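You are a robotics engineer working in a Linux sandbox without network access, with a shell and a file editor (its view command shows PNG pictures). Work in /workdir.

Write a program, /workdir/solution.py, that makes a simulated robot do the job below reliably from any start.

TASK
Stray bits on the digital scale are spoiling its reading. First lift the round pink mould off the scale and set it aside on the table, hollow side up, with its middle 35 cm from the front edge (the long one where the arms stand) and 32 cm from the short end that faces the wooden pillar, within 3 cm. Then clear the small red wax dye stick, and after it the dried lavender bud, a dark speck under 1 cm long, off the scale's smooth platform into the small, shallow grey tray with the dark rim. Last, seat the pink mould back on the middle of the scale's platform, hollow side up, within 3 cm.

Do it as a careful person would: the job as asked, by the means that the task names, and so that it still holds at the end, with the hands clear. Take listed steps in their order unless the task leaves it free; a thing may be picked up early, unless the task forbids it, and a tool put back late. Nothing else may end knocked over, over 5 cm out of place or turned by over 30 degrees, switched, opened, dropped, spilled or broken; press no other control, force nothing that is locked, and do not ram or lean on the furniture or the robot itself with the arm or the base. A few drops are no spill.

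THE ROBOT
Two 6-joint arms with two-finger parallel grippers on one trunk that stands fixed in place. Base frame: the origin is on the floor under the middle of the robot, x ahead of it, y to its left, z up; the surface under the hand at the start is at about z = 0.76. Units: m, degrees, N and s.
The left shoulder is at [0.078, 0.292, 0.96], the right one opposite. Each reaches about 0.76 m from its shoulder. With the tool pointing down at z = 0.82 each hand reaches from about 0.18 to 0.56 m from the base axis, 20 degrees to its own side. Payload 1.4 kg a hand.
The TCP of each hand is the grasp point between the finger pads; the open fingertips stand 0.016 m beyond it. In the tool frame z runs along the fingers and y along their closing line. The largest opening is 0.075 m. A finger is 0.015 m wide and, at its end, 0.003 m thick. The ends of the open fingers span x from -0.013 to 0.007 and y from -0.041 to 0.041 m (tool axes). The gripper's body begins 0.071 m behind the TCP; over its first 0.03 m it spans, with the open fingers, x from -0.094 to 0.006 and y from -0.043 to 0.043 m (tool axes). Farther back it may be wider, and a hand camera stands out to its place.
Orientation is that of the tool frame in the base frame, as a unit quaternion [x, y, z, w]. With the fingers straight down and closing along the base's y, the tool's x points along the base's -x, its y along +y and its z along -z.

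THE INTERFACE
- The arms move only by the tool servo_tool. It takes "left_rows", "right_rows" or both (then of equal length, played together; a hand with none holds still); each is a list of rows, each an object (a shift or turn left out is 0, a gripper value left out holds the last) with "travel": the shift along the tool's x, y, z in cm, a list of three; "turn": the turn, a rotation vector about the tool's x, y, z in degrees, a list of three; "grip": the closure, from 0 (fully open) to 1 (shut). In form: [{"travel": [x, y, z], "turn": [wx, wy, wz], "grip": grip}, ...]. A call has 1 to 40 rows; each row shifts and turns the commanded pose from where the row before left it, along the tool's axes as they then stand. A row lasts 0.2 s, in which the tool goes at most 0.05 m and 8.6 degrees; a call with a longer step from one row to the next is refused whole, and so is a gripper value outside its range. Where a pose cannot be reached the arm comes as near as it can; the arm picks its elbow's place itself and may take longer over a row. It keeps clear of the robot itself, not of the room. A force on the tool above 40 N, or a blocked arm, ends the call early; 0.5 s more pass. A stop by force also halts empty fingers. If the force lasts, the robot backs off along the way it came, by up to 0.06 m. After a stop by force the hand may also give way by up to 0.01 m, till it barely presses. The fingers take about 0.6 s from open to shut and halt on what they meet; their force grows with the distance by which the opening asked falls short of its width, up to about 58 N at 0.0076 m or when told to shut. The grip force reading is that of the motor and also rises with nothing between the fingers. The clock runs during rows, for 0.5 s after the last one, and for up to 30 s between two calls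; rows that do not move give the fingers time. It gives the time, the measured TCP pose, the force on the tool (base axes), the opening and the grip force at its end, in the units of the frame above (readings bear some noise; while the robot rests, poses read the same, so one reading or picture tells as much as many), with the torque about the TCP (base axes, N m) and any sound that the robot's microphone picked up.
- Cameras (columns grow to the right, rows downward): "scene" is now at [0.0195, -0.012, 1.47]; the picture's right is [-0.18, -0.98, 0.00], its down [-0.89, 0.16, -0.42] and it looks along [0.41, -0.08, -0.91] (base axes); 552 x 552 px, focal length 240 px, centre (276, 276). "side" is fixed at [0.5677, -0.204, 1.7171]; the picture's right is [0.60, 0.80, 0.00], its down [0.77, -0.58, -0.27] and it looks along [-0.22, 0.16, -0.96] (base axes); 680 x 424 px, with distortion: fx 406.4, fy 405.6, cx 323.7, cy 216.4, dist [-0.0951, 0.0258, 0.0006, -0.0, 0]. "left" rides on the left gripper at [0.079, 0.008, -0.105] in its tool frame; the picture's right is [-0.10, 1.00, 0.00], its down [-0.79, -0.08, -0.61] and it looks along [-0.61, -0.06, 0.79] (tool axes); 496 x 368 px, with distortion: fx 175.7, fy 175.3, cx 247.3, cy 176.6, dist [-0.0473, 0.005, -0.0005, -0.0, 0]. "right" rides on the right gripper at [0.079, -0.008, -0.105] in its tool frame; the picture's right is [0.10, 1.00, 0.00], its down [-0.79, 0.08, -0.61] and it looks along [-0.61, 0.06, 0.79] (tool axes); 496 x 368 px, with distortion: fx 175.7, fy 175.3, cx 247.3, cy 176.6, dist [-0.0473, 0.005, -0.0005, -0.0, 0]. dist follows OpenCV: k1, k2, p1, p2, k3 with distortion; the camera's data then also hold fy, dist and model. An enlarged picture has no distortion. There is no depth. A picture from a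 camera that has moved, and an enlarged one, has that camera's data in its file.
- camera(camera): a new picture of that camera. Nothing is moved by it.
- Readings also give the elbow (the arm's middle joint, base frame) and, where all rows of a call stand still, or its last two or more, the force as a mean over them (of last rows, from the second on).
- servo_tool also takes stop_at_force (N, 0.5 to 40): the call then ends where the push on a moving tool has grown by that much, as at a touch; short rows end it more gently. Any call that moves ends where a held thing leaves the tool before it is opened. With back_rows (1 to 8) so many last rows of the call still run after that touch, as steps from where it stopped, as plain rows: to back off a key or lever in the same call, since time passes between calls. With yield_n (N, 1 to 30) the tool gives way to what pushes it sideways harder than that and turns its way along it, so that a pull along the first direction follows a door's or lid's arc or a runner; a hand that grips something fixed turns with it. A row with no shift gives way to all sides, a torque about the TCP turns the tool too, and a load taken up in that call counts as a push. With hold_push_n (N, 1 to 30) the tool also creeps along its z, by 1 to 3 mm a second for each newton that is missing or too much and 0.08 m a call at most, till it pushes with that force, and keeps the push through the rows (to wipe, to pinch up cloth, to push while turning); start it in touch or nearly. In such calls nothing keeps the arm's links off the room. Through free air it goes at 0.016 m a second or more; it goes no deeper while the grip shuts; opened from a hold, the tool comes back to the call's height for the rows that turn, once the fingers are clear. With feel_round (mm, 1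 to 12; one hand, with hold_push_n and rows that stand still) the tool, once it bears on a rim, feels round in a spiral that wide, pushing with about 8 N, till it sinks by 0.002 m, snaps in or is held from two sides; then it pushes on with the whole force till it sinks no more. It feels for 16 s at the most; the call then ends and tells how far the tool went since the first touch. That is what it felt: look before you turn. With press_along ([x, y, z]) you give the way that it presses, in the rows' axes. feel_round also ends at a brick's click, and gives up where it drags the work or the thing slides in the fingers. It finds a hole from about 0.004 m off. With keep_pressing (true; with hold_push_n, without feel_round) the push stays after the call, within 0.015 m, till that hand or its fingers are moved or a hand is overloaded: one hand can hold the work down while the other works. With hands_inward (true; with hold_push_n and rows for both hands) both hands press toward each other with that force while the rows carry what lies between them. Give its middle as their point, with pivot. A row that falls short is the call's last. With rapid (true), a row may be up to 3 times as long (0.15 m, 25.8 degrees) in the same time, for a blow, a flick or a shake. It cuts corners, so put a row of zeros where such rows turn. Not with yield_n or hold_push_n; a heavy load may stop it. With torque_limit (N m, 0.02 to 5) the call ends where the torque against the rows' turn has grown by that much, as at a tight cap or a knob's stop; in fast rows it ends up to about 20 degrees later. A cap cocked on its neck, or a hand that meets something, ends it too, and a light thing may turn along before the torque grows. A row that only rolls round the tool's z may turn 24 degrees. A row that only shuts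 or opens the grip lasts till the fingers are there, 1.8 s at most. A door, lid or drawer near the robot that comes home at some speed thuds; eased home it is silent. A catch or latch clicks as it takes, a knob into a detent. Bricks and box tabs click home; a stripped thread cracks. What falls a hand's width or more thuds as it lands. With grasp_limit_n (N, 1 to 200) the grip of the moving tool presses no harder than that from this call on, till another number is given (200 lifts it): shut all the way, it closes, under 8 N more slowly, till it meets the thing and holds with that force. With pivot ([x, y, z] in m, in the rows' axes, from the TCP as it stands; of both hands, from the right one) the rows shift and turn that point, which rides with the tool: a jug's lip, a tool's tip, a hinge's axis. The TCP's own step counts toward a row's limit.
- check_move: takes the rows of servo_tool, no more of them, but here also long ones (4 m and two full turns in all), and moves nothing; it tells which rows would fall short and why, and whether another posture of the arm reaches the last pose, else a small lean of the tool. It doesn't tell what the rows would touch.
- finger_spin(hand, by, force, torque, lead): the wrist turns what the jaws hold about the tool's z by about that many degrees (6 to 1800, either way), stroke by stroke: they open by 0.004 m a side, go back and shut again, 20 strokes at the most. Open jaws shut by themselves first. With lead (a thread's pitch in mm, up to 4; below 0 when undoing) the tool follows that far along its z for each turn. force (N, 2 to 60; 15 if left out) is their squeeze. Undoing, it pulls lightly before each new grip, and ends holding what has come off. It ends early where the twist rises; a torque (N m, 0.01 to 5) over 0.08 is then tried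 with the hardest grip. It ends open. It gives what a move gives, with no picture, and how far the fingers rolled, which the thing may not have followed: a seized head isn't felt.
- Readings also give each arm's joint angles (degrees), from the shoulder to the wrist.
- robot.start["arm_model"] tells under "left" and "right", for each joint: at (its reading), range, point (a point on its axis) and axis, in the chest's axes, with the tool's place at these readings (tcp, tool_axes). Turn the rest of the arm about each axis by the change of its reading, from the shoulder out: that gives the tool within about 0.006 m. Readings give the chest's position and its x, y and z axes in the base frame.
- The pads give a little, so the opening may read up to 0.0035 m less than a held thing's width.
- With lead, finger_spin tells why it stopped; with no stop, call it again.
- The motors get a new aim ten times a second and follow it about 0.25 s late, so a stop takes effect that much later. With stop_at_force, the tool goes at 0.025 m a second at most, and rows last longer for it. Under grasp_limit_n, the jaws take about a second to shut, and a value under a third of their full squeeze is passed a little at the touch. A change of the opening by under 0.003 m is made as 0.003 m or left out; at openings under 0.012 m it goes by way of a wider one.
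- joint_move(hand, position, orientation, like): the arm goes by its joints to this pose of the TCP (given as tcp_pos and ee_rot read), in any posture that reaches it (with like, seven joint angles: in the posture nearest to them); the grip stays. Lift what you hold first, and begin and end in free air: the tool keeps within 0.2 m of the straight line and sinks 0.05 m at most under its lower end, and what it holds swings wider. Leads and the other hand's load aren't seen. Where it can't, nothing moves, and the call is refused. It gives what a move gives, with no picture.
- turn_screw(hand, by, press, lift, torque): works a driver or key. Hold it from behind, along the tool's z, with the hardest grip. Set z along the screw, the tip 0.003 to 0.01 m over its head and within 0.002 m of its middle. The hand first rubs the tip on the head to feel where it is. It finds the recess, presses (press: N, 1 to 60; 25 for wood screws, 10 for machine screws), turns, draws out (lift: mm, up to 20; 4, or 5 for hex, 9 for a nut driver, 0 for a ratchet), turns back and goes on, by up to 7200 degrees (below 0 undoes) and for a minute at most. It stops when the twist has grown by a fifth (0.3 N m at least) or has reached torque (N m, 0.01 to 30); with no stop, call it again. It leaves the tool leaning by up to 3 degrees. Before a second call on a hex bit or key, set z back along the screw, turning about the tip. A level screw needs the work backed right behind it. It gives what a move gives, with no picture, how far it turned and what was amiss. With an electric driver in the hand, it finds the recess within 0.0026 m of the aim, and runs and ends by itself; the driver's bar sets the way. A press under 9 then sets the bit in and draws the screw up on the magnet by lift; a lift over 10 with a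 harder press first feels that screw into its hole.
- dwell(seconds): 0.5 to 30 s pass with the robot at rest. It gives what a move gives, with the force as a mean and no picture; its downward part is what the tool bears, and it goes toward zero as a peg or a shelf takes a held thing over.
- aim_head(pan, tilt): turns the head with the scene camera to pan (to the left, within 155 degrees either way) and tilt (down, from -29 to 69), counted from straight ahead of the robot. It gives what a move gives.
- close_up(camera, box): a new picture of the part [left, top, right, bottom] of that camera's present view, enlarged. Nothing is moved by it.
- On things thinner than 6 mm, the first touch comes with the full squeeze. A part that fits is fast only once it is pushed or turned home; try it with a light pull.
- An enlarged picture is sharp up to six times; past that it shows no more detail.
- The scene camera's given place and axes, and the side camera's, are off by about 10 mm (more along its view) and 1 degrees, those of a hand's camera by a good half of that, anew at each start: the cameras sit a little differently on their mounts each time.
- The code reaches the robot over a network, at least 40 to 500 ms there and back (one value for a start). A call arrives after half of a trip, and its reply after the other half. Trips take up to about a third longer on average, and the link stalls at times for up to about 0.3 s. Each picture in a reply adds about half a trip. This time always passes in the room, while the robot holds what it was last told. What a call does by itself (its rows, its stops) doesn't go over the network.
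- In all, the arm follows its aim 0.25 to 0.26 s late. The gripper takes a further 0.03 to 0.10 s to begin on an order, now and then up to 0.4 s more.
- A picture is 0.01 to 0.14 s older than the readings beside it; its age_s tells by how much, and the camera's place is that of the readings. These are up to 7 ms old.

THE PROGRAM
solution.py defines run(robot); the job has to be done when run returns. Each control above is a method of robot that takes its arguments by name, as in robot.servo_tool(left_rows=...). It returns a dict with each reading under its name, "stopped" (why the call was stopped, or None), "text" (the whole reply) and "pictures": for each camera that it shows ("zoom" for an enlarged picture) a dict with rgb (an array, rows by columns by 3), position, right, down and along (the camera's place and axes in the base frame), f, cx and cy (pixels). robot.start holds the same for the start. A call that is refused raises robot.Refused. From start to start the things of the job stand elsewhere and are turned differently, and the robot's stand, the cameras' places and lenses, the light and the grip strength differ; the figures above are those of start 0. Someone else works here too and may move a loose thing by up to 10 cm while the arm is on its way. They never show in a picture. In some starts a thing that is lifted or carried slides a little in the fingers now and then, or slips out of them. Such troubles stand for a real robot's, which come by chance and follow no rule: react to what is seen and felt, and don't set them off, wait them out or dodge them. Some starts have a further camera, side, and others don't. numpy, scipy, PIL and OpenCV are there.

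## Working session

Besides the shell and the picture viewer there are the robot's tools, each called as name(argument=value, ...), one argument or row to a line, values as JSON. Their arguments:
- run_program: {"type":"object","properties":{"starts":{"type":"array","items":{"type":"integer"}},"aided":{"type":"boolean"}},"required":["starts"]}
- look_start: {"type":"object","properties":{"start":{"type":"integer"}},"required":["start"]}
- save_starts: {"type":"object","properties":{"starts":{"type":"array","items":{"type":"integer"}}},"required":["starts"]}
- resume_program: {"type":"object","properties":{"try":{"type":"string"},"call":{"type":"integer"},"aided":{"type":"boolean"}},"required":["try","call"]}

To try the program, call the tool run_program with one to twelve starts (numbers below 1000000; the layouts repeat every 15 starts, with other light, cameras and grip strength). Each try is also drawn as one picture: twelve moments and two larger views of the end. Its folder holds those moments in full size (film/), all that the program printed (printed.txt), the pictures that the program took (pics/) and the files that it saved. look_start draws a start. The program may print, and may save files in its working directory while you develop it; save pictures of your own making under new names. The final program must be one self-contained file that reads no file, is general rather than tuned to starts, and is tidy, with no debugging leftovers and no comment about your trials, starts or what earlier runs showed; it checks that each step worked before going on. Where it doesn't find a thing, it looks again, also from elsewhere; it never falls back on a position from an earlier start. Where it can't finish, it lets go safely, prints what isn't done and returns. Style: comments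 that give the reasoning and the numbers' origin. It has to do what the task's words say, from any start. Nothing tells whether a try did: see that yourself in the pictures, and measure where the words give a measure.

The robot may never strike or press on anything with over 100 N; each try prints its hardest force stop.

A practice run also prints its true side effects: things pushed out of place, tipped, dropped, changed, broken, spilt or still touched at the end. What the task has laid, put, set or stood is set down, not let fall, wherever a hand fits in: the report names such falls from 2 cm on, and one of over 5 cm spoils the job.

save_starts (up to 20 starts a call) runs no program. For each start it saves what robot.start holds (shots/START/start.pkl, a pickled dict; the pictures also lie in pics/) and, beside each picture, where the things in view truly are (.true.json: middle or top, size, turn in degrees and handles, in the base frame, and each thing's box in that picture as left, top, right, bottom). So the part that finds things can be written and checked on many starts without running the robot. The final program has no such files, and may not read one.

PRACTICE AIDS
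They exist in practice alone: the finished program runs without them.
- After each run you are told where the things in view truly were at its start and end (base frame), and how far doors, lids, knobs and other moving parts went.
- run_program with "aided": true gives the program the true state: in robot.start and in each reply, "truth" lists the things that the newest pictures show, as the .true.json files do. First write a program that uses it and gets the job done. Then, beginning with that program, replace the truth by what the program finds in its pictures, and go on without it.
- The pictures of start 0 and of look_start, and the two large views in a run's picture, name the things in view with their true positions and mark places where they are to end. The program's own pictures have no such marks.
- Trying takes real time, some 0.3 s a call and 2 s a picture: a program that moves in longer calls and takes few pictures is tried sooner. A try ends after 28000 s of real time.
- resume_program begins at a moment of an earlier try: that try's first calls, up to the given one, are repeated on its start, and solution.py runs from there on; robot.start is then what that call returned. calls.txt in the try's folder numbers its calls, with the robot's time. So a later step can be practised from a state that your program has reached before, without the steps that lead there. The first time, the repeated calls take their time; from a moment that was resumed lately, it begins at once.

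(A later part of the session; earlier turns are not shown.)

View /workdir/v/a.png

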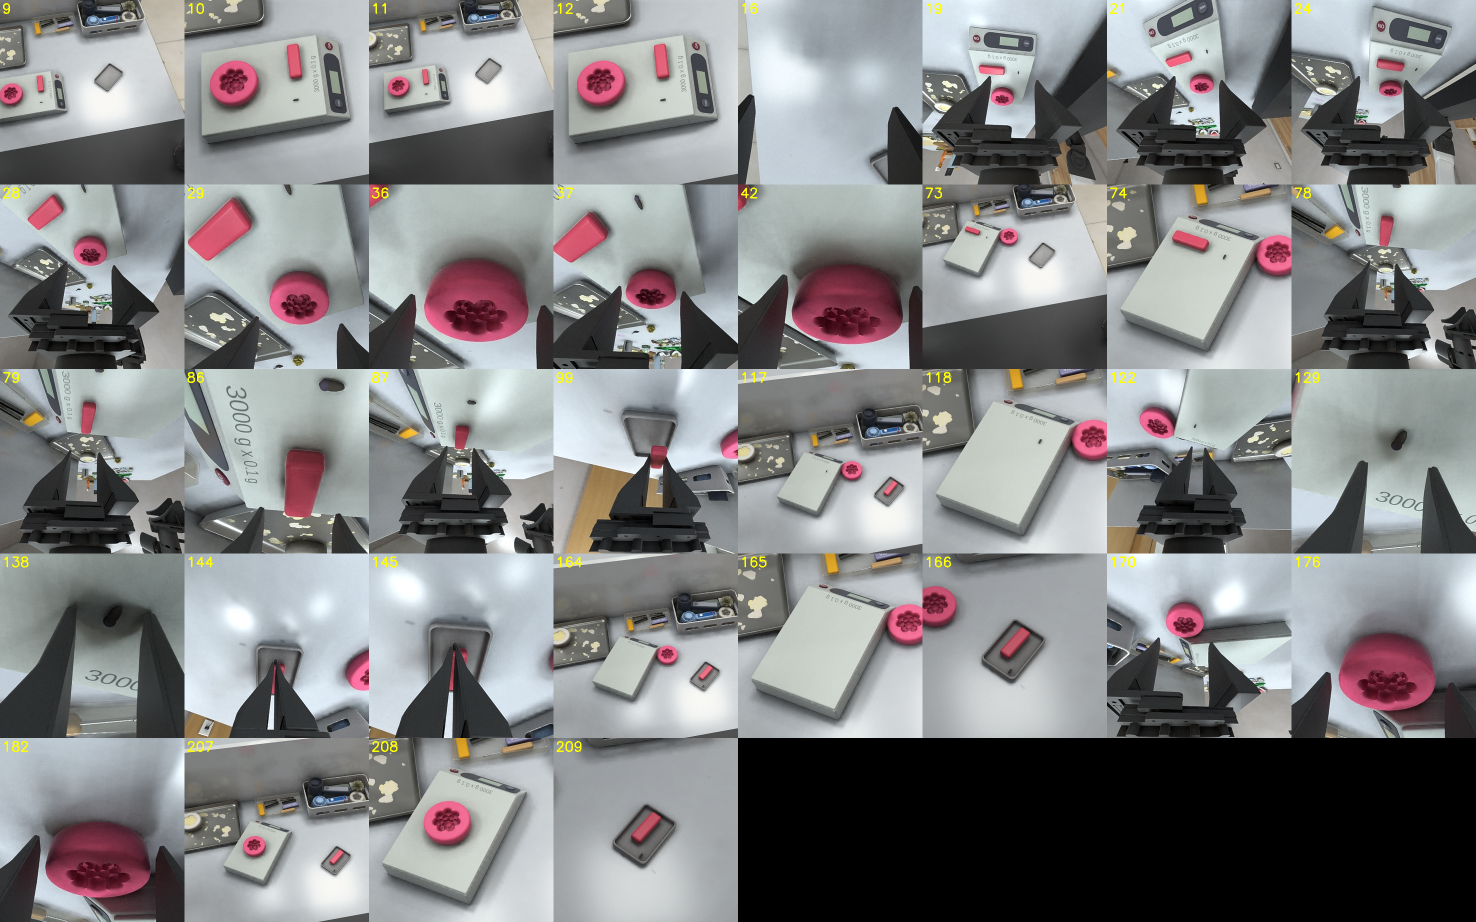

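```bash
cd /workdir; ls runs/038_start66 runs/038_start66/film; cat runs/038_start66/printed.txt; sed -n 1,90p runs/038_start66/calls.txt | cut -c1-200
```

```text
runs/038_start66:
calls.txt
film
film.png
pics
printed.txt
solution.py

runs/038_start66/film:
00_0s.png
01_10s.png
02_32s.png
03_50s.png
04_68s.png
05_85s.png
06_115s.png
07_136s.png
08_168s.png
09_200s.png
10_241s.png
11_282s.png
All is done.
1 0.2 s camera
2 0.7 s camera
3 3.8 s servo_tool
4 6.8 s servo_tool
5 8.3 s aim_head
6 9.6 s dwell
7 9.9 s camera
8 10.4 s close_up
9 11.7 s close_up
10 12.4 s close_up
11 13.0 s close_up
12 16.4 s servo_tool
13 18.9 s servo_tool
14 19.2 s close_up
15 25.6 s servo_tool
16 26.0 s close_up
17 28.6 s servo_tool
18 28.9 s close_up
19 31.6 s servo_tool
20 31.9 s close_up
21 38.1 s servo_tool
22 39.1 s servo_tool
23 39.4 s close_up
24 40.2 s close_up
25 41.9 s servo_tool
26 43.0 s servo_tool
27 44.0 s servo_tool
28 45.1 s servo_tool
29 46.1 s servo_tool
30 46.5 s close_up
31 47.4 s close_up
32 49.0 s servo_tool
33 50.0 s servo_tool
34 51.1 s servo_tool
35 51.4 s close_up
36 52.9 s servo_tool
37 54.0 s servo_tool
38 55.0 s servo_tool
39 56.1 s servo_tool
40 57.1 s servo_tool
41 58.4 s servo_tool
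42 60.5 s servo_tool
43 63.6 s servo_tool
44 68.4 s servo_tool
45 71.0 s servo_tool
46 73.1 s servo_tool
47 74.5 s servo_tool
48 75.5 s servo_tool
49 76.5 s servo_tool
50 77.5 s servo_tool
51 78.5 s servo_tool
52 79.5 s servo_tool
53 80.5 s servo_tool
54 82.1 s servo_tool
55 83.5 s servo_tool
56 84.9 s servo_tool
57 86.4 s servo_tool
58 92.5 s servo_tool
59 92.8 s close_up
60 94.8 s close_up
61 108.1 s servo_tool
62 111.0 s servo_tool
63 111.3 s close_up
64 112.0 s close_up
65 113.5 s servo_tool
66 114.7 s servo_tool
67 115.7 s servo_tool
68 116.7 s servo_tool
69 117.7 s servo_tool
70 118.0 s close_up
71 118.8 s close_up
72 120.2 s servo_tool
73 121.2 s servo_tool
74 122.2 s servo_tool
75 123.3 s servo_tool
76 125.9 s servo_tool
77 127.5 s servo_tool
78 128.8 s servo_tool
79 135.6 s servo_tool
80 135.9 s close_up
81 137.9 s servo_tool
82 138.9 s servo_tool
83 140.2 s servo_tool
84 141.4 s servo_tool
85 142.4 s servo_tool
86 143.4 s servo_tool
87 144.4 s servo_tool
88 145.4 s servo_tool
89 146.4 s servo_tool
90 147.5 s servo_tool
```

```bash
cd /workdir; cat src/e_job.py
```

```text
# ---------------------------------------------------------------------------- the job

@dataclass
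class Stance:
    """A pose of the hand, as for facing()."""
    tip: np.ndarray
    yaw: float
    tilt: float

    @property
    def axes(self):
        return facing(self.yaw, self.tilt)

    def moved(self, forward=0.0, up=0.0):
        return Stance(self.tip + about_z(self.yaw) @ [forward, 0, up], self.yaw, self.tilt)


@dataclass
class Grip:
    """How a thing is taken between the fingers."""
    gap: float                  # the opening on the way down
    release: float              # the opening that lets it go
    tip_height: float           # of the fingertips over its underside
    contact_height: float       # of its widest part over the fingertips
    force: float
    held: tuple                 # the openings that are read with it in the fingers

    def stance(self, foot, yaw, tilt):
        """The pose with the pads centred on the thing, so that it hangs level. A pad is 11 mm
        wide at its end, and its forward edge flares by 42 degrees."""
        lean, up = np.radians(tilt), self.contact_height
        front = min(up / max(np.tan(lean), 1e-3),
                    0.011 * np.cos(lean) + (up - 0.011 * np.sin(lean)) * np.tan(np.radians(42) - lean))
        return Stance(foot, yaw, tilt).moved(-(front - up * np.tan(lean)) / 2, self.tip_height)


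# The silicone gives by several millimetres; the bud reads about 2 mm and empty fingers 0.
GRIPS = {"mould": Grip(FULL_GAP, FULL_GAP, 0.006, 0.009, 20, (0.010, 0.0735)),
         "stick": Grip(0.042, 0.028, 0.002, 0.005, 20, (0.006, 0.030)),
         "bud": Grip(0.020, 0.012, 0.0, 0.0015, 10, (0.0008, 0.010))}

# The mould leaves 1 mm a side between the open fingers. They come down this far behind its
# middle, where it is narrower, and then slide forward along its round sides.
RUN_UP = 0.022

# A leaning mould is taken with the hand tilted forward and levelled by tilting it back. At this
# angle either way, the camera or the gripper's body is still 3 cm above the fingertips.
MOST_TILT = 27

# Beside the table's end and turned away, the right arm hides nothing from the scene camera.
PARK = Stance(np.array([0.205, -0.45, 0.915]), -30, 0)
LEFT_PARK = np.array([0.30, 0.45, 0.945])

# Room under the empty hand, and under a load: twice the 10 mm that the hand may hang low.
# Loads go no higher than that, so that one that slips does not fall far.
ROOM_EMPTY, ROOM_LOADED = 0.035, 0.020


class Job:
    def __init__(self, robot):
        self.robot = robot
        self.hand = Hand(robot)
        self.scene = Camera(robot, "scene", 179)
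        self.scene_fix = ()                   # the turn and shift that correct its pose
        self.scale = None
        self.front = None                     # the table's front edge: its inward normal and offset
        self.spot = None                      # where the mould is to be set aside
        self.things = {}                      # by name, where each was last seen
        self.lost = set()                     # the names of those that the last look did not show
        self.marks = None                     # specks on the table that were there from the start
        self.holding = None                   # the name of what is in the fingers
        self.taken = None                     # the stance in which it was taken
        self.load = np.zeros((0, 3))          # its outline, in tool axes from the tip
        self.failed = []                      # stances that have not led to a grip since the last one
        self.mould_upright = True
        self.bud_released = False             # whether it was last let go in the tray

    # ------------------------------------------------------------------------ looking

    def scene_view(self, middle, reach):
        whole = View(self.scene.whole, *self.scene_fix)
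        return View(self.scene.enlarge(whole.project(cube(middle, reach))), *self.scene_fix)

    def locate_scale(self, pan):
        """Turn the head, find the scale, and correct the scene camera so that the scale stands
        level on the table. Returns whether it is in view."""
        self.robot.aim_head(pan=pan, tilt=62)
        self.robot.dwell(seconds=0.5)
        self.scene.refresh()
        self.scene_fix, self.marks = (), None
        whole = View(self.scene.whole)
        rough = search_scale(self.scene_view(whole.hit(whole.centre, TABLE), 0.27))
        if rough is None:
            return False
        guess = Scale(rough.middle, heading(rough.axes[:, 0]))
        fit = refit_scale(self.scene_view(guess.foot, 0.135), guess, guess.middle, 2) or rough
        self.scale = Scale(fit.middle, heading(fit.axes[:, 0]))
        turn = about_z(self.scale.yaw) @ fit.axes.T
        self.scene_fix = (turn, self.scale.middle - turn @ fit.middle)
        log('scale', fit.support, fit.middle * 1000, self.scale.yaw) #DBG
        return True

    def ground(self, point):
        """The height of what lies under a point."""
        if self.scale.off_platform(point) < 0:
            return PLATFORM
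        if "tray" in self.things and self.things["tray"].outside(point) < -0.004:
            return TRAY_FLOOR
        return TABLE

    def grounded(self, view, thing):
        """A thing's distance is known less well than its bearing, so slide it along the line of
        sight until it stands on the platform, in the tray or on the table."""
        if thing is None:
            return None
        pixel = view.project(thing.foot + UP * thing.size[2] / 2)
        places = [at_height(view.hit(pixel, z + thing.overhang + thing.size[2] / 2), z) for z in LEVELS]
        # One whose middle seems to be just past the platform's edge may still lie on the platform.
        possible = [place for place in places if thing.slope or self.ground(place) == place[2]
                    or place[2] == PLATFORM and self.scale.off_platform(place) < 0.01] or places[-1:]
        nearest = min(possible, key=lambda place: abs(place[2] - thing.bottom))
        return replace(thing, foot=nearest + UP * thing.overhang)

    def specks(self, view, middle, reach):
        """Specks that lie on open ground at the height of middle."""
        solid = [thing for name, thing in self.things.items() if name in ("mould", "stick")]
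        return [speck for speck in find_specks(view, middle, reach)
                if self.ground(speck.foot) == middle[2]
                and (middle[2] == PLATFORM or self.scale.outside(speck.foot) > 0)
                and all(thing.outside(speck.foot) > 0 for thing in solid)
                and all(apart(speck.foot, mark.foot) > 0.008 for mark in self.marks or [])]

    def spot_in(self, view, name, near, reach):
        """The named thing as one picture shows it, or None."""
        if name == "tray":
            return find_tray(view, near, reach, self.scale, self.things.get("tray"))
        if name == "bud":
            return next(iter(self.specks(view, near, reach)), None)
        mould = find_mould(view, near, self.scale)
        if name == "stick":
            return find_stick(view, near, self.scale, mould)
        # Seen from low down, the stick may lie in front of the mould and merge with it.
        return mould or find_mould(view, near, self.scale, self.things.get("stick"))

    def note(self, name, view, seen):
        """Keep what a picture shows of a thing. One that it does not show may well be where it
        was, so the hand still keeps clear of that place."""
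        if seen is None:
            self.lost.add(name)
            return
        self.lost.discard(name)
        self.things[name] = seen if name in ("tray", "bud") else self.grounded(view, seen)
        if name == "mould":
            self.mould_upright = seen.slope > 0 or hollow_shade(view, seen) < 0.85

    def survey(self):
        """Take the hand out of the way and find everything anew with the scene camera."""
        self.park()
        middle = self.scale.world([0.02, -0.13, 0])
        wide = self.scene_view(middle, 0.29)
        fit = refit_scale(wide, self.scale, self.scale.middle, 2) or search_scale(wide)   # it is loose, too
        if fit is not None:
            self.scale = Scale(wide.hit(wide.project(fit.middle), PLATFORM), heading(fit.axes[:, 0]))
        close = self.scene_view(self.scale.foot, 0.135)
        keep('wide', wide); keep('close', close) #DBG
        for name, near in (("tray", middle), ("mould", self.scale.middle), ("stick", self.scale.middle)):
            self.note(name, wide, self.spot_in(wide, name, near, 0.3))
        on_table = self.specks(wide, middle, 0.26)
        if self.marks is None:
            self.marks, on_table = on_table, []
        bud = self.spot_in(close, "bud", self.scale.middle, 0.125)
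        if bud is None and "tray" in self.things:
            floor = at_height(self.things["tray"].foot, TRAY_FLOOR)
            bud = self.spot_in(self.scene_view(floor, 0.06), "bud", floor, 0.065)
            keep('trayz', self.scene_view(floor, 0.06)) #DBG
        self.note("bud", wide, bud or next(iter(on_table), None))
        log('SURVEY', {name: show(thing) for name, thing in self.things.items()}, 'marks', len(self.marks), 'LOST ' + str(self.lost) if self.lost else '') #DBG
        return wide

    def inspect(self, name, reach):
        """Find a thing with the hand camera where it was last seen, give or take reach."""
        hand, known = self.hand, self.things[name]
        picture = hand.picture(cube(known.foot, reach + known.size[0] / 2))
        seen = self.spot_in(hand.view(picture), name, known.foot, reach + 0.012)
        keep(name, hand.view(picture), known=known) #DBG
        log('  inspect', name, show(seen), 'was', show(known)) #DBG
        if seen is None or name in ("tray", "bud"):
            return seen
        # Its apparent size tells how high the hand really is.
        rise = self.ground(seen.foot) - seen.foot[2]
        if abs(rise) < (0.015 if name == "mould" else 0.008) and not seen.slope:
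            hand.learn_height(rise, 0.0015 if name == "mould" else 0.0025)
            seen = self.spot_in(hand.view(picture), name, known.foot, reach) or seen
        return self.grounded(hand.view(picture), seen)

    def watch_neighbours(self, name):
        """The stick or the bud may have been moved into the fingers' way."""
        middle = at_height(self.things[name].foot, self.ground(self.things[name].foot))
        others = [other for other in ("stick", "bud") if other != name and other in self.things
                  and self.ground(self.things[other].foot) == middle[2]]
        if name != "bud" and others:
            view = self.hand.view(self.hand.picture(cube(middle, 0.1)))
            keep('around', view) #DBG
            for other in others:
                seen = self.grounded(view, self.spot_in(view, other, middle, 0.12))
                log('  neighbour', other, show(seen), 'was', show(self.things[other])) #DBG
                self.things[other] = seen or self.things[other]

    def align_by_tray(self, view):
        """The two cameras differ by up to a centimetre, too much to tell what is in the tray from
        what is beside it. So shift a hand's view until it shows the tray where that is known to
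        be. Returns whether it shows the tray."""
        known = self.things["tray"]
        seen = self.spot_in(view, "tray", known.foot, 0.03)
        log('  align', show(seen), 'known', show(known)) #DBG
        if seen is not None:
            view.position += known.foot - seen.foot
        return seen is not None

    def search(self, name):
        """Look with the hand camera, from two sides each, where the scene camera may miss a
        thing: where it last was, in the tray, and on and around the scale."""
        known = [self.things[other].foot for other in (name, "tray") if other in self.things]
        around = self.scale.world([[x, y, 0] for x, y in (
            (0, 0), (0, -0.17), (0.12, -0.07), (-0.12, -0.07), (0.07, -0.3), (-0.07, -0.3),
            (0.12, 0.05), (-0.12, 0.05), (0, 0.16))])
        for place in [*known, *around]:
            for off in (60, -60):
                # The fingers go a little past the place, so that they do not hide it.
                stance = Stance(at_height(place, PLATFORM + 0.06), self.swing(place) + off, 0).moved(0.02)
                stance.tilt = self.least_tilt(stance.tip, stance.yaw)
                if stance.tilt is None:
                    continue
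                self.travel(stance)
                view = self.hand.view(self.hand.picture(cube(at_height(place, TABLE), 0.07)))
                keep('search', view) #DBG
                unsure = name in ("stick", "bud") and not self.align_by_tray(view)
                for height in LEVELS if name == "bud" else (TABLE,):
                    seen = self.spot_in(view, name, at_height(place, height), 0.08)
                    log(' search', name, show(seen)) #DBG
                    if seen is not None and not (unsure and self.things["tray"].outside(seen.foot) < 0.015):
                        return self.note(name, view, seen)

    # ------------------------------------------------------------------------ moving about

    def obstacles(self, *but):
        return [self.scale] + [thing for name, thing in self.things.items() if name not in but]

    def swing(self, point):
        """The heading in which the arm stretches out to a point."""
        return heading(point - self.hand.linkage.point[0])

    def twist(self, point, yaw):
        """How far the wrist is rolled for that heading at a point."""
        return abs(wrapped(yaw - self.swing(point)))

    def stretch(self, point):
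        return apart(point, self.hand.linkage.point[0])

    def least_tilt(self, tip, yaw, tilt=0):
        """The arm reaches farther the more its fingers lean outward."""
        return next((t for t in range(tilt, 45, 3) if self.hand.reaches(tip, facing(yaw, t))), None)

    def waypoints(self):
        """A grid on the table around the scale, clear of the shoulder and 8 cm inside the front edge."""
        grid = self.scale.world(np.mgrid[-0.195:0.16:0.03, -0.39:0.1:0.03, :1].reshape(3, -1).T)
        inward, edge = self.front
        return [point for point in grid if self.stretch(point) > 0.28 and point @ inward > edge + 0.08]

    def route(self, start, end):
        """The corners of the way for a load. One that slips over flat, bare ground lands as it
        hangs, but an edge or another thing may tip it over, and the panel has buttons. So a
        centimetre over any of these counts as much as a detour of 12 cm."""
        radius = self.things[self.holding].size[0] / 2 + 0.008
        # No farther out than its ends, for the arm's reach and the clutter at the table's back.
        limit = max(self.stretch(start), self.stretch(end))
        nodes = np.array([start, end, *(point for point in self.waypoints() if self.stretch(point) < limit)])
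        points = np.linspace(nodes[:, None], nodes[None], 30)
< truncated lines 280-453 >
...n cause no sideways lag, and the long things across their
        width; the jaws turn them the rest of the way. A leaning mould fits between the fingers
        only across its slope."""
        if name == "mould" and thing.slope:
            return [(abs(off) * 2 + price, thing.foot, thing.downhill + side + off, tilt)
                    for side, price, tilt in ((180, 0, min(int(thing.slope), MOST_TILT)), (0, 15, 0))
                    for off in (0, -8, 8, -16, 16)]
        if name == "mould":
            return [(abs(off) / 3, thing.foot, self.swing(thing.foot) + off) for off in range(-90, 91, 15)]
        limit, price = (30, 1.0) if name == "stick" else (75, 0.4)
        return [(abs(off) * price + self.twist(thing.foot, yaw + off) / 15, thing.foot, yaw + off)
                for yaw in (thing.yaw, thing.yaw + 180) for off in range(-limit, limit + 1, 15)]

    def approach(self, name, least_tilt):
        """Bring the open fingers to just above a thing, looking at it from high and from low. If
        it or a neighbour has been moved, plan anew. Returns the stance for gripping it."""
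        hand, grip = self.hand, GRIPS[name]
        back = RUN_UP if name == "mould" else 0
        for _ in range(4):
            planned = self.things[name]
            stance = self.choose(name, self.headings(name, planned), grip.gap, 0.045, least_tilt)
            room = self.room(name, stance, grip.gap)
            self.failed.append(stance)                              # until the grip holds
            self.travel(stance.moved(-back, 0.04))
            hand.set_gap(grip.gap)
            for reach in (0.1, 0.02):
                seen = self.inspect(name, reach)
                if seen is None:
                    raise Trouble(f"the {name} is not where it was")
                self.things[name] = seen
                turned = wrapped(2 * (seen.yaw - planned.yaw)) / 2 if name == "stick" or seen.slope else 0
                aligned = grip.stance(seen.foot, stance.yaw + turned, stance.tilt)
                self.watch_neighbours(name)
                crowded = self.room(name, aligned, grip.gap) < min(0.005, room - 0.003)
                tipped = bool(seen.slope) != bool(planned.slope)
                if apart(seen.foot, planned.foot) > 0.02 or abs(turned) > 15 or tipped or crowded:
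                    break
                if reach == 0.02:
                    return aligned
                hand.lower(at_height(aligned.moved(-back).tip, seen.top + 0.009), aligned.axes)
        raise Trouble(f"the {name} keeps moving")

    def sink(self, stance):
        """Bring the open fingers down beside a thing."""
        if self.hand.lower(stance.tip, stance.axes) and self.hand.tip[2] > stance.tip[2] + 0.006:
            raise Trouble("a finger has landed on something")

    def close_on(self, name, stance):
        hand, thing = self.hand, self.things[name]
        hand.squeeze(GRIPS[name].force)
        self.holding, self.taken = name, stance
        outline = thing.world(np.zeros((1, 3)) if name == "bud" else rounded_shape(thing.size)[::5])
        self.load = (outline - hand.tip) @ hand.axes
        self.check_hold()
        self.failed = []

    def has_hold(self):
        """Fingers that have lost their load press with no force until they have shut."""
        if self.holding is None:
            return False
        low, high = GRIPS[self.holding].held
        return low < self.hand.gap < high and self.hand.force > 2

    def check_hold(self):
        if not self.has_hold():
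            raise Trouble(f"the {self.holding} is not in the fingers")

    def set_down(self, stance):
        """Lower the load until the ground bears it, let go and rise clear."""
        hand, name = self.hand, self.holding
        self.check_hold()
        # What was taken leaning may still hang askew, and so lower.
        hang = -np.min(self.load @ stance.axes[2])
        stance = stance.moved(up=max(0, self.ground(stance.tip) + hang - stance.tip[2]))
        hand.lower(stance.tip, stance.axes, beyond=0.012)
        log(' set down', (hand.tip - stance.tip) * 1000) #DBG
        hand.set_gap(max(GRIPS[name].release, min(hand.gap + 0.009, FULL_GAP)))
        middle = hand.tip + hand.axes @ self.load.mean(axis=0)
        self.things[name] = Thing(at_height(middle, self.ground(middle)), stance.yaw, self.things[name].size)
        self.holding = None
        if name == "mould":
            hand.nudge(stance.moved(-RUN_UP, 0.015).tip - stance.tip)
        hand.lift(stance.tip[2] + 0.03)

    def take_mould(self, least_tilt):
        """Returns the mould as it lay, and the stance in which it was taken."""
        hand, grip = self.hand, GRIPS["mould"]
        stance = self.approach("mould", least_tilt)
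        self.sink(stance.moved(-RUN_UP, 0.002))
        seen = self.inspect("mould", 0.02)
        if seen is None or apart(seen.foot, self.things["mould"].foot) > 0.008:
            raise Trouble("the mould is not where it was")
        self.things["mould"], stance = seen, grip.stance(seen.foot, stance.yaw, stance.tilt)
        hand.creep(stance.moved(-RUN_UP).tip, stance.axes, (0.006, 0.0007, 0.005))
        hand.creep(stance.tip, stance.axes, (0.002, 0.001, 0.003))
        self.close_on("mould", stance)
        return seen, stance

    def open_places(self):
        """Options for laying the mould on bare table near where it is."""
        return [(100 * apart(point, self.things["mould"].foot) + abs(off) / 3, point, self.swing(point) + off)
                for point in self.waypoints() for off in (0, -30, 30)
                if all(thing.outside(point) > 0.07 for thing in self.obstacles("mould"))]

    def topple_mould(self):
        """One that has come to stand on its rim is taken by its two faces, at its top 25 mm. It
        is stood on bare table and tipped over onto its underside."""
        hand, mould = self.hand, self.things["mould"]
        top = at_height(mould.world([-0.024, 0, MOULD[2] / 2]), max(mould.top - 0.031, PLATFORM))
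        stance = self.choose("mould", [(0, top, mould.downhill + side) for side in (90, -90)], 0.06, 0.06)
        self.travel(stance.moved(up=0.06))
        hand.set_gap(0.06)
        self.sink(stance)
        self.close_on("mould", stance)
        # It comes to lie half its width and half its thickness from where it stood.
        hollow = about_z(mould.downhill - stance.yaw)[:, 0]
        options = [(cost, point + about_z(yaw) @ hollow * 0.048 + UP * (top[2] - mould.bottom), yaw)
                   for cost, point, yaw in self.open_places()]
        final = self.choose("mould", options, FULL_GAP, 0.03, stance.tilt)
        self.travel(final)
        self.check_hold()
        hand.lower(final.tip, final.axes, beyond=0.012)
        hand.set_gap(FULL_GAP)
        self.holding = None
        hand.nudge(about_z(final.yaw) @ hollow * -0.055)
        hand.lift(final.tip[2] + 0.04)

    def move_mould(self, place):
        if self.things["mould"].slope > 42:
            return self.topple_mould()
        # It stays level only if the hand keeps its tilt, so that must do for both ends of the way.
        options = self.headings("mould", Thing(place, 0, MOULD))
        mould, stance = self.take_mould(self.choose("mould", options, FULL_GAP, 0.04).tilt)
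        tilt = stance.tilt
        if mould.slope:
            # The hand can tilt back only near the shoulder, so it is first laid flat there.
            tilt += mould.slope * np.cos(np.radians(mould.downhill - stance.yaw))
            tilt = int(np.clip(tilt, -MOST_TILT, MOST_TILT))
            options = self.open_places()
        final = replace(self.choose("mould", options, FULL_GAP, 0.03, tilt), tilt=tilt)
        self.travel(final)
        self.set_down(final)

    def into_tray(self, name, options, tilt):
        """Carry the load over the tray, look where the tray is now, and set the load down."""
        for _ in range(4):
            planned = self.things["tray"]
            stance = self.choose(name, options(planned), GRIPS[name].release, 0.035, tilt)
            # From farther on and higher up, the fingers hide less of it.
            for lookout in (stance.moved(up=0.025), stance.moved(0.04, 0.045)):
                self.travel(lookout)
                self.check_hold()
                seen = self.inspect("tray", 0.07)
                if seen is not None:
                    break
            else:
                raise Trouble("the tray is not where it was")
            self.things["tray"] = seen
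            if name == "bud":
                self.things["stick"] = self.inspect("stick", 0.05) or self.things["stick"]
            if apart(seen.foot, planned.foot) < 0.015 and abs(wrapped(2 * (seen.yaw - planned.yaw))) < 30:
                close_by = [option for option in options(seen) if abs(wrapped(option[2] - stance.yaw)) < 20]
                stance = self.choose(name, close_by, GRIPS[name].release, 0.02, stance.tilt)
                if apart(self.hand.tip, stance.tip) > 0.012:
                    self.travel(stance.moved(up=0.025))
                self.hand.creep(at_height(stance.tip, self.hand.tip[2]), stance.axes, (0.003, 0.002, 0.008))
                return self.set_down(stance)
        raise Trouble("the tray keeps moving")

    def clear_stick(self):
        hand = self.hand

        def places(tray):
            """Lengthwise, a little toward the corner farthest from the robot: that leaves room
            for the bud where the scene camera can see it."""
            local = tray.local(self.hand.linkage.point[0])
            foot = at_height(tray.world(-np.sign(local) * [0.006, 0.005, 0]), TRAY_FLOOR)
            return [(self.twist(foot, yaw) / 10, foot, yaw) for yaw in (tray.yaw, tray.yaw + 180)]

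        least = self.choose("stick", places(self.things["tray"]), GRIPS["stick"].release, 0.04).tilt
        stance = self.approach("stick", least)
        hand.creep(at_height(stance.tip, hand.tip[2]), stance.axes, (0.003, 0.002, 0.006))
        # The fingers pass over the bud if it lies where they shut.
        bud = self.things.get("bud")
        if bud and min(clearance(stance.tip, stance.axes, gap, [bud]) for gap in (0.02, 0.03, 0.04)) < 0.004:
            stance = stance.moved(up=BUD[2])
        self.sink(stance)
        self.close_on("stick", stance)
        self.into_tray("stick", places, stance.tilt)

    def clear_bud(self):
        hand, grip = self.hand, GRIPS["bud"]

        def places(tray):
            """Wherever in the tray the bud and the fingers have the most room."""
            spots = tray.world([[x, y, TRAY_FLOOR - TABLE] for x in np.linspace(-0.033, 0.033, 12)
                                for y in np.linspace(-0.018, 0.018, 10)])
            room = -tray.outside(spots) - (TRAY[0] - TRAY_INSIDE[0]) / 2
            room = np.minimum(room, self.things["stick"].outside(spots))
            return [(3000 * (room.max() - room[i]) + self.twist(spots[i], yaw) / 15, spots[i], yaw)
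                    for i in np.argsort(-room)[:4] for yaw in tray.yaw + np.arange(0, 360, 90)]

        stance = self.approach("bud", 3)
        for _ in range(3):
            hand.creep(at_height(stance.tip, hand.tip[2]), stance.axes, (0.0015, 0.0015, 0.006))
            # The bud is 3 mm high, so the fingertips must rest on the ground as they shut.
            resting = hand.lower(stance.tip, stance.axes, beyond=0.012, lean=0.004)
            if not resting or hand.tip[2] > stance.tip[2] + 0.008:
                raise Trouble("the fingers do not find the ground at the bud")
            hand.learn_height(stance.tip[2] - hand.tip[2], 0.0007)
            seen = self.inspect("bud", 0.015)
            if seen is None:                                        # hidden by a finger
                break
            self.things["bud"], stance = seen, grip.stance(seen.foot, stance.yaw, stance.tilt)
            miss = (stance.tip - hand.tip) @ about_z(stance.yaw)
            log(' bud miss', miss * 1000) #DBG
            if abs(miss[0]) < 0.003 and abs(miss[1]) < 0.005:
                break
            hand.lift(stance.tip[2] + 0.018)
        self.bud_released = False
        self.close_on("bud", stance)
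        self.into_tray("bud", places, 3)
        self.bud_released = True

    def let_go(self):
        """After trouble: put back what is still held, and open the fingers."""
        try:
            if self.has_hold():
                self.travel(self.taken)
                self.set_down(self.taken)
        except (Trouble, self.robot.Refused) as trouble:
            print(f"While putting the {self.holding} back: {trouble}.")
        self.holding = None
        self.hand.set_gap(min(self.hand.gap + 0.012, FULL_GAP))
        self.hand.lift(min(self.hand.tip[2] + 0.035, PLATFORM + 0.06))

    def park(self):
        if np.linalg.norm(self.hand.tip - PARK.tip) > 0.04:
            self.travel(PARK)

    def withdraw(self):
        """Leave the hand empty and clear of everything."""
        try:
            if self.holding:
                self.let_go()
            if self.scale:
                self.park()
        except (Trouble, self.robot.Refused) as trouble:
            print(f"The hand is not parked, as {trouble}.")

    # ------------------------------------------------------------------------ the steps

    def mould_at(self, place, attempt):
        """It is set down again if it is over 15 mm off, which is half of what is allowed. After
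        two tries, 22 mm will do."""
        if not self.mould_upright:
            raise Trouble("the mould lies hollow side down")
        foot = self.things["mould"].foot
        return foot[2] == place[2] and apart(foot, place) < (0.015 if attempt < 2 else 0.022)

    def in_tray(self, name):
        """Whether the bud's middle, or both ends of the stick, are within the tray's 5 mm wall."""
        half = STICK[0] / 2 * (name == "stick")
        ends = self.things[name].world([[-half, 0, 0], [half, 0, 0]])
        return self.things["tray"].outside(ends).max() < -0.002

    def carry_out(self, needs, done, act):
        """Act and look until a step is done. Each new try starts from where things are then."""
        for attempt in range(9):
            for name in needs:
                if name in self.lost:
                    self.search(name)
                if name in self.lost:
                    if name == "bud" and self.bud_released:
                        return print("The bud was let go in the tray and is nowhere else to be seen.")
                    raise Trouble(f"the {name} is not to be found")
            if done(attempt):
                return
            if attempt < 8:
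                try:
                    act()
                except (Trouble, self.robot.Refused) as trouble:
                    print(f"Looking again, as {trouble}.")
                    log('TROUBLE', trouble) #DBG
                    self.let_go()
                self.survey()
        raise Trouble("eight tries were not enough")
```

```bash
cd /workdir; sed -n 275,460p src/e_job.py
```

```text
        radius = self.things[self.holding].size[0] / 2 + 0.008
        # No farther out than its ends, for the arm's reach and the clutter at the table's back.
        limit = max(self.stretch(start), self.stretch(end))
        nodes = np.array([start, end, *(point for point in self.waypoints() if self.stretch(point) < limit)])
        points = np.linspace(nodes[:, None], nodes[None], 30)
        risk = 1.0 * ((self.scale.off_platform(points) > -0.015) & (self.scale.outside(points) < radius))
        risk += self.scale.panel.outside(points) < radius
        for name, weight in (("stick", 1), ("mould", 1), ("tray", 0.3)):    # the tray is low and broad
            if name in self.things and name != self.holding and self.things[name].outside(end) > 0:
                risk += weight * (self.things[name].outside(points) < radius)
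        length = np.linalg.norm((points[-1] - points[0])[..., :2], axis=-1)
        # Each leg costs 3 cm, which keeps the corners few.
        cost = length * (1 + 12 * risk.mean(axis=0)) + 0.03
        before = dijkstra(cost, indices=1, return_predecessors=True)[1]
        way = [0]
        while way[-1] != 1:
            way.append(before[way[-1]])
        log(' route', *[(node - self.scale.middle)[:2] * 1000 for node in nodes[way]]) #DBG
        return nodes[way]

    def travel(self, stance):
        """Go to a stance, or as low over it as leaves room, over all that stands in the way."""
        hand = self.hand
        shape = np.vstack([hand_shape(hand.gap), self.load if self.holding else np.zeros(3)])
        room = ROOM_LOADED if self.holding else ROOM_EMPTY
        corners = np.array([hand.tip, stance.tip])
        if self.holding and apart(*corners) > 0.08:
            corners = self.route(*corners)
        run = np.r_[0, np.cumsum(np.linalg.norm(np.diff(corners, axis=0), axis=1) + 1e-6)]
        # Headings count from the arm's own, so that the wrist never rolls the long way round.
        leans = [(wrapped(yaw_of(hand.axes) - self.swing(hand.tip)), tilt_of(hand.axes)),
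                 (wrapped(stance.yaw - self.swing(stance.tip)), stance.tilt)]
        # A pose every 2 cm or 5.5 degrees, so that each is one row.
        count = int(max(run[-1] / 0.02, abs(leans[1][0] - leans[0][0]) / 5.5)) + 2
        stops, leans = np.linspace(0, run[-1], count), np.linspace(*leans, count)
        tips = np.column_stack([np.interp(stops, run, values) for values in corners.T])
        turns = [facing(self.swing(tip) + off, tilt) for tip, (off, tilt) in zip(tips, leans)]
        for tip, axes in zip(tips[1:-1], turns[1:-1]):
            tip[0] += hand.cramp(tip, axes)
        for tip, axes in zip(tips, turns):
            points = tip + shape @ axes.T
            tops = np.max([np.where(thing.outside(points) < 0.012, thing.top, TABLE)
                           for thing in self.obstacles(self.holding)], axis=0)
            tip[2] += max(0, np.max(tops + room - points[:, 2]))
        # Climb and sink by 15 mm a step at most.
        distance = np.abs(np.subtract.outer(np.arange(count), np.arange(count)))
        tips[:, 2] = np.max(tips[:, 2] - 0.015 * distance, axis=1)
        log(' travel', tips[0] * 1000, tips[-1] * 1000, 'yaw %.0f tilt %.0f' % (stance.yaw, stance.tilt), 'top %.0f' % (1000 * tips[:, 2].max())) #DBG
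        hand.lift(tips[0, 2])
        hand.go(zip(tips[1:], turns[1:]), 0.026)

    def room(self, name, stance, gap):
        """The least room that the hand has beside other things when it is at the named one, also
        while it runs up to the mould or shuts on the bud."""
        on_platform = stance.tip[2] >= PLATFORM
        things = [thing for thing in self.obstacles(name) if not (on_platform and thing is self.scale)]
        run_up, shutting = RUN_UP * (name == "mould"), gap * (name == "bud")
        return min(clearance(stance.moved(-share * run_up).tip, stance.axes, gap - share * shutting, things)
                   for share in (0, 0.5, 1))

    def choose(self, name, options, gap, hover, least=0):
        """The best of the options for a stance at a thing: one that the arm reaches, also from
        hover above, with little more than the least tilt and with room for the hand. An option
        holds a cost, the thing's place, a heading and perhaps a least tilt of its own."""
        best = (np.inf, None)
        for cost, foot, yaw, *own in sorted(options, key=lambda option: option[0]):
            if cost >= best[0]:
                break
            first = max([least, *own])
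            tilt = self.least_tilt(foot + UP * hover, yaw, first)
            if tilt is None or self.holding == "mould" and tilt > first + 3:
                continue
            stance = GRIPS[name].stance(foot, yaw, tilt)
            # A degree of tilt costs 1. Each millimetre that the room falls short of 8 costs 5, and
            # 20 more below 3, which is the hand's precision. What has failed is not tried first again.
            missing = np.maximum(0, np.array([0.008, 0.003]) - self.room(name, stance, gap))
            cramp = self.hand.cramp(stance.moved(-RUN_UP * (name == "mould")).tip, stance.axes)
            repeats = sum(apart(other.tip, stance.tip) < 0.015 and abs(wrapped(other.yaw - yaw)) < 20
                          for other in self.failed)
            cost += tilt - first + missing @ [5000, 20000] + 5000 * cramp + 60 * repeats
            if cost < best[0]:
                best = (cost, stance)
        if best[1] is None:
            raise Trouble(f"the arm does not reach the place for the {name}")
        log(' choose', name, 'cost %.0f' % best[0], best[1].tip * 1000, 'yaw %.0f' % best[1].yaw, best[1].tilt) #DBG
        return best[1]

    # ------------------------------------------------------------------------ getting ready

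    def park_left(self):
        tip, axes = read_pose(self.robot.start, "left")
        self.robot.servo_tool(left_rows=rows_between((tip, axes), (LEFT_PARK, axes), 0.03)[:40])

    def calibrate_fingers(self):
        """The fingertips are seen against the table 9 cm ahead of them, which must be bare."""
        self.hand.set_gap(FULL_GAP)
        places = [np.array([x, y, 0.9]) for x in (0.22, 0.29, 0.36) for y in (-0.32, -0.24, -0.16)]

        def clutter(tip):
            behind = tip + np.array([[x, y, 0] for x in (0.05, 0.09, 0.13) for y in (-0.08, 0.08)])
            return -min(min(thing.outside(behind).min(), 0.05) for thing in self.obstacles())

        for tip in sorted(places, key=clutter)[:4]:
            self.travel(Stance(tip, 0, 0))
            if self.hand.find_own_tips():
                return
        raise Trouble("the hand camera does not show the fingertips")

    def calibrate_arm(self):
        """Look at the scale from its panel's end in one posture after another, learn the arm's
        error from each picture, and yield it. These pictures also show the table's front edge;
        the robot's base can overhang that, so some are taken low and from far in."""
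        for x, y, z, yaw, tilt in ((-0.045, -0.07, 0.07, 90, 8), (-0.02, -0.05, 0.08, 65, 16),
                                   (0.045, -0.075, 0.055, 95, 22), (0.0, -0.09, 0.05, 110, 20),
                                   (0.08, -0.1, 0.04, 100, 26), (-0.05, -0.09, 0.05, 75, 10)):
            tip, yaw = self.scale.middle + about_z(self.scale.yaw) @ [x, y, z], self.scale.yaw + yaw
            tilt = self.least_tilt(tip, yaw, tilt)
            if tilt is None:
                continue
            self.travel(Stance(tip, yaw, tilt))
            picture = self.hand.picture()
            keep('calib', self.hand.view(picture)) #DBG
            if self.hand.learn_from_scale(picture, self.scale):
                yield self.hand.view(picture)

    def find_short_end(self, view):
        """The table's end that faces the pillar, which stands to the robot's right. If the scene
        camera's view shows under 25 cm of it, the hand camera looks from nearer. Stray beige
        things make up to 8 cm of seeming edge."""
        beyond_scale = self.scale.middle - [0, self.scale.size[1] * 2 / 3, 0]
        lookouts = [Stance(np.array([0.38, y, 0.95]), 0, 0) for y in (-0.36, -0.26)]
        best = TableEdge()
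        while True:
            end = find_table_edge(view, beyond_scale, -90, range(-15, 16), self.obstacles())
            best = max(best, end, key=lambda edge: edge.length)
            if best.length > 0.25 or not lookouts:
                break
            self.travel(lookouts.pop(0))
            view = self.hand.view(self.hand.picture())
            keep('end', view) #DBG
        if best.length < 0.1:
            raise Trouble("the table's short end is not to be seen")
        return best

    def find_front(self, inward, views, more_views):
        """The front edge's place in the direction inward. Its direction is known, so 4 cm of it do."""
        places = []
        for number, view in enumerate(chain(views, more_views), 1):
            edge = find_table_edge(view, self.scale.middle, heading(-inward), [0], self.obstacles())
            places += [edge.point @ inward] if edge.length > 0.04 else []
            if places and number >= len(views):
                return np.median(places)
        raise Trouble("the hand camera does not show the table's front edge")

    def prepare(self):
        """Clear the view, find everything, calibrate the arm and measure out the mould's place."""
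        self.park_left()
        self.hand.go([(PARK.tip, PARK.axes)], 0.03)
        if not any(self.locate_scale(pan) for pan in (-10, -25, 10, -40)):
            raise Trouble("the scale is not to be seen")
        wide = self.survey()
        self.calibrate_fingers()
        looks = self.calibrate_arm()
        views = list(islice(looks, 3))
        if not views:
            raise Trouble("the hand camera does not show the scale")
        end = self.find_short_end(wide)
        inward = np.cross(UP, end.normal)
        front = self.find_front(inward, views, looks)
        self.front = (inward, front)
        corner = inward * front + end.normal * (end.point @ end.normal)
        self.spot = at_height(corner + inward * FROM_FRONT - end.normal * FROM_END, TABLE)
        log('SPOT from scale', (self.spot - self.scale.middle) * 1000) #DBG

    # ------------------------------------------------------------------------ taking and placing

    def headings(self, name, thing):
        """Options for the hand at a thing. The mould is best taken in the arm's own direction,
        in which moves forward and down cause no sideways lag, and the long things across their
        width; the jaws turn them the rest of the way. A leaning mould fits between the fingers
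        only across its slope."""
        if name == "mould" and thing.slope:
            return [(abs(off) * 2 + price, thing.foot, thing.downhill + side + off, tilt)
                    for side, price, tilt in ((180, 0, min(int(thing.slope), MOST_TILT)), (0, 15, 0))
                    for off in (0, -8, 8, -16, 16)]
        if name == "mould":
```

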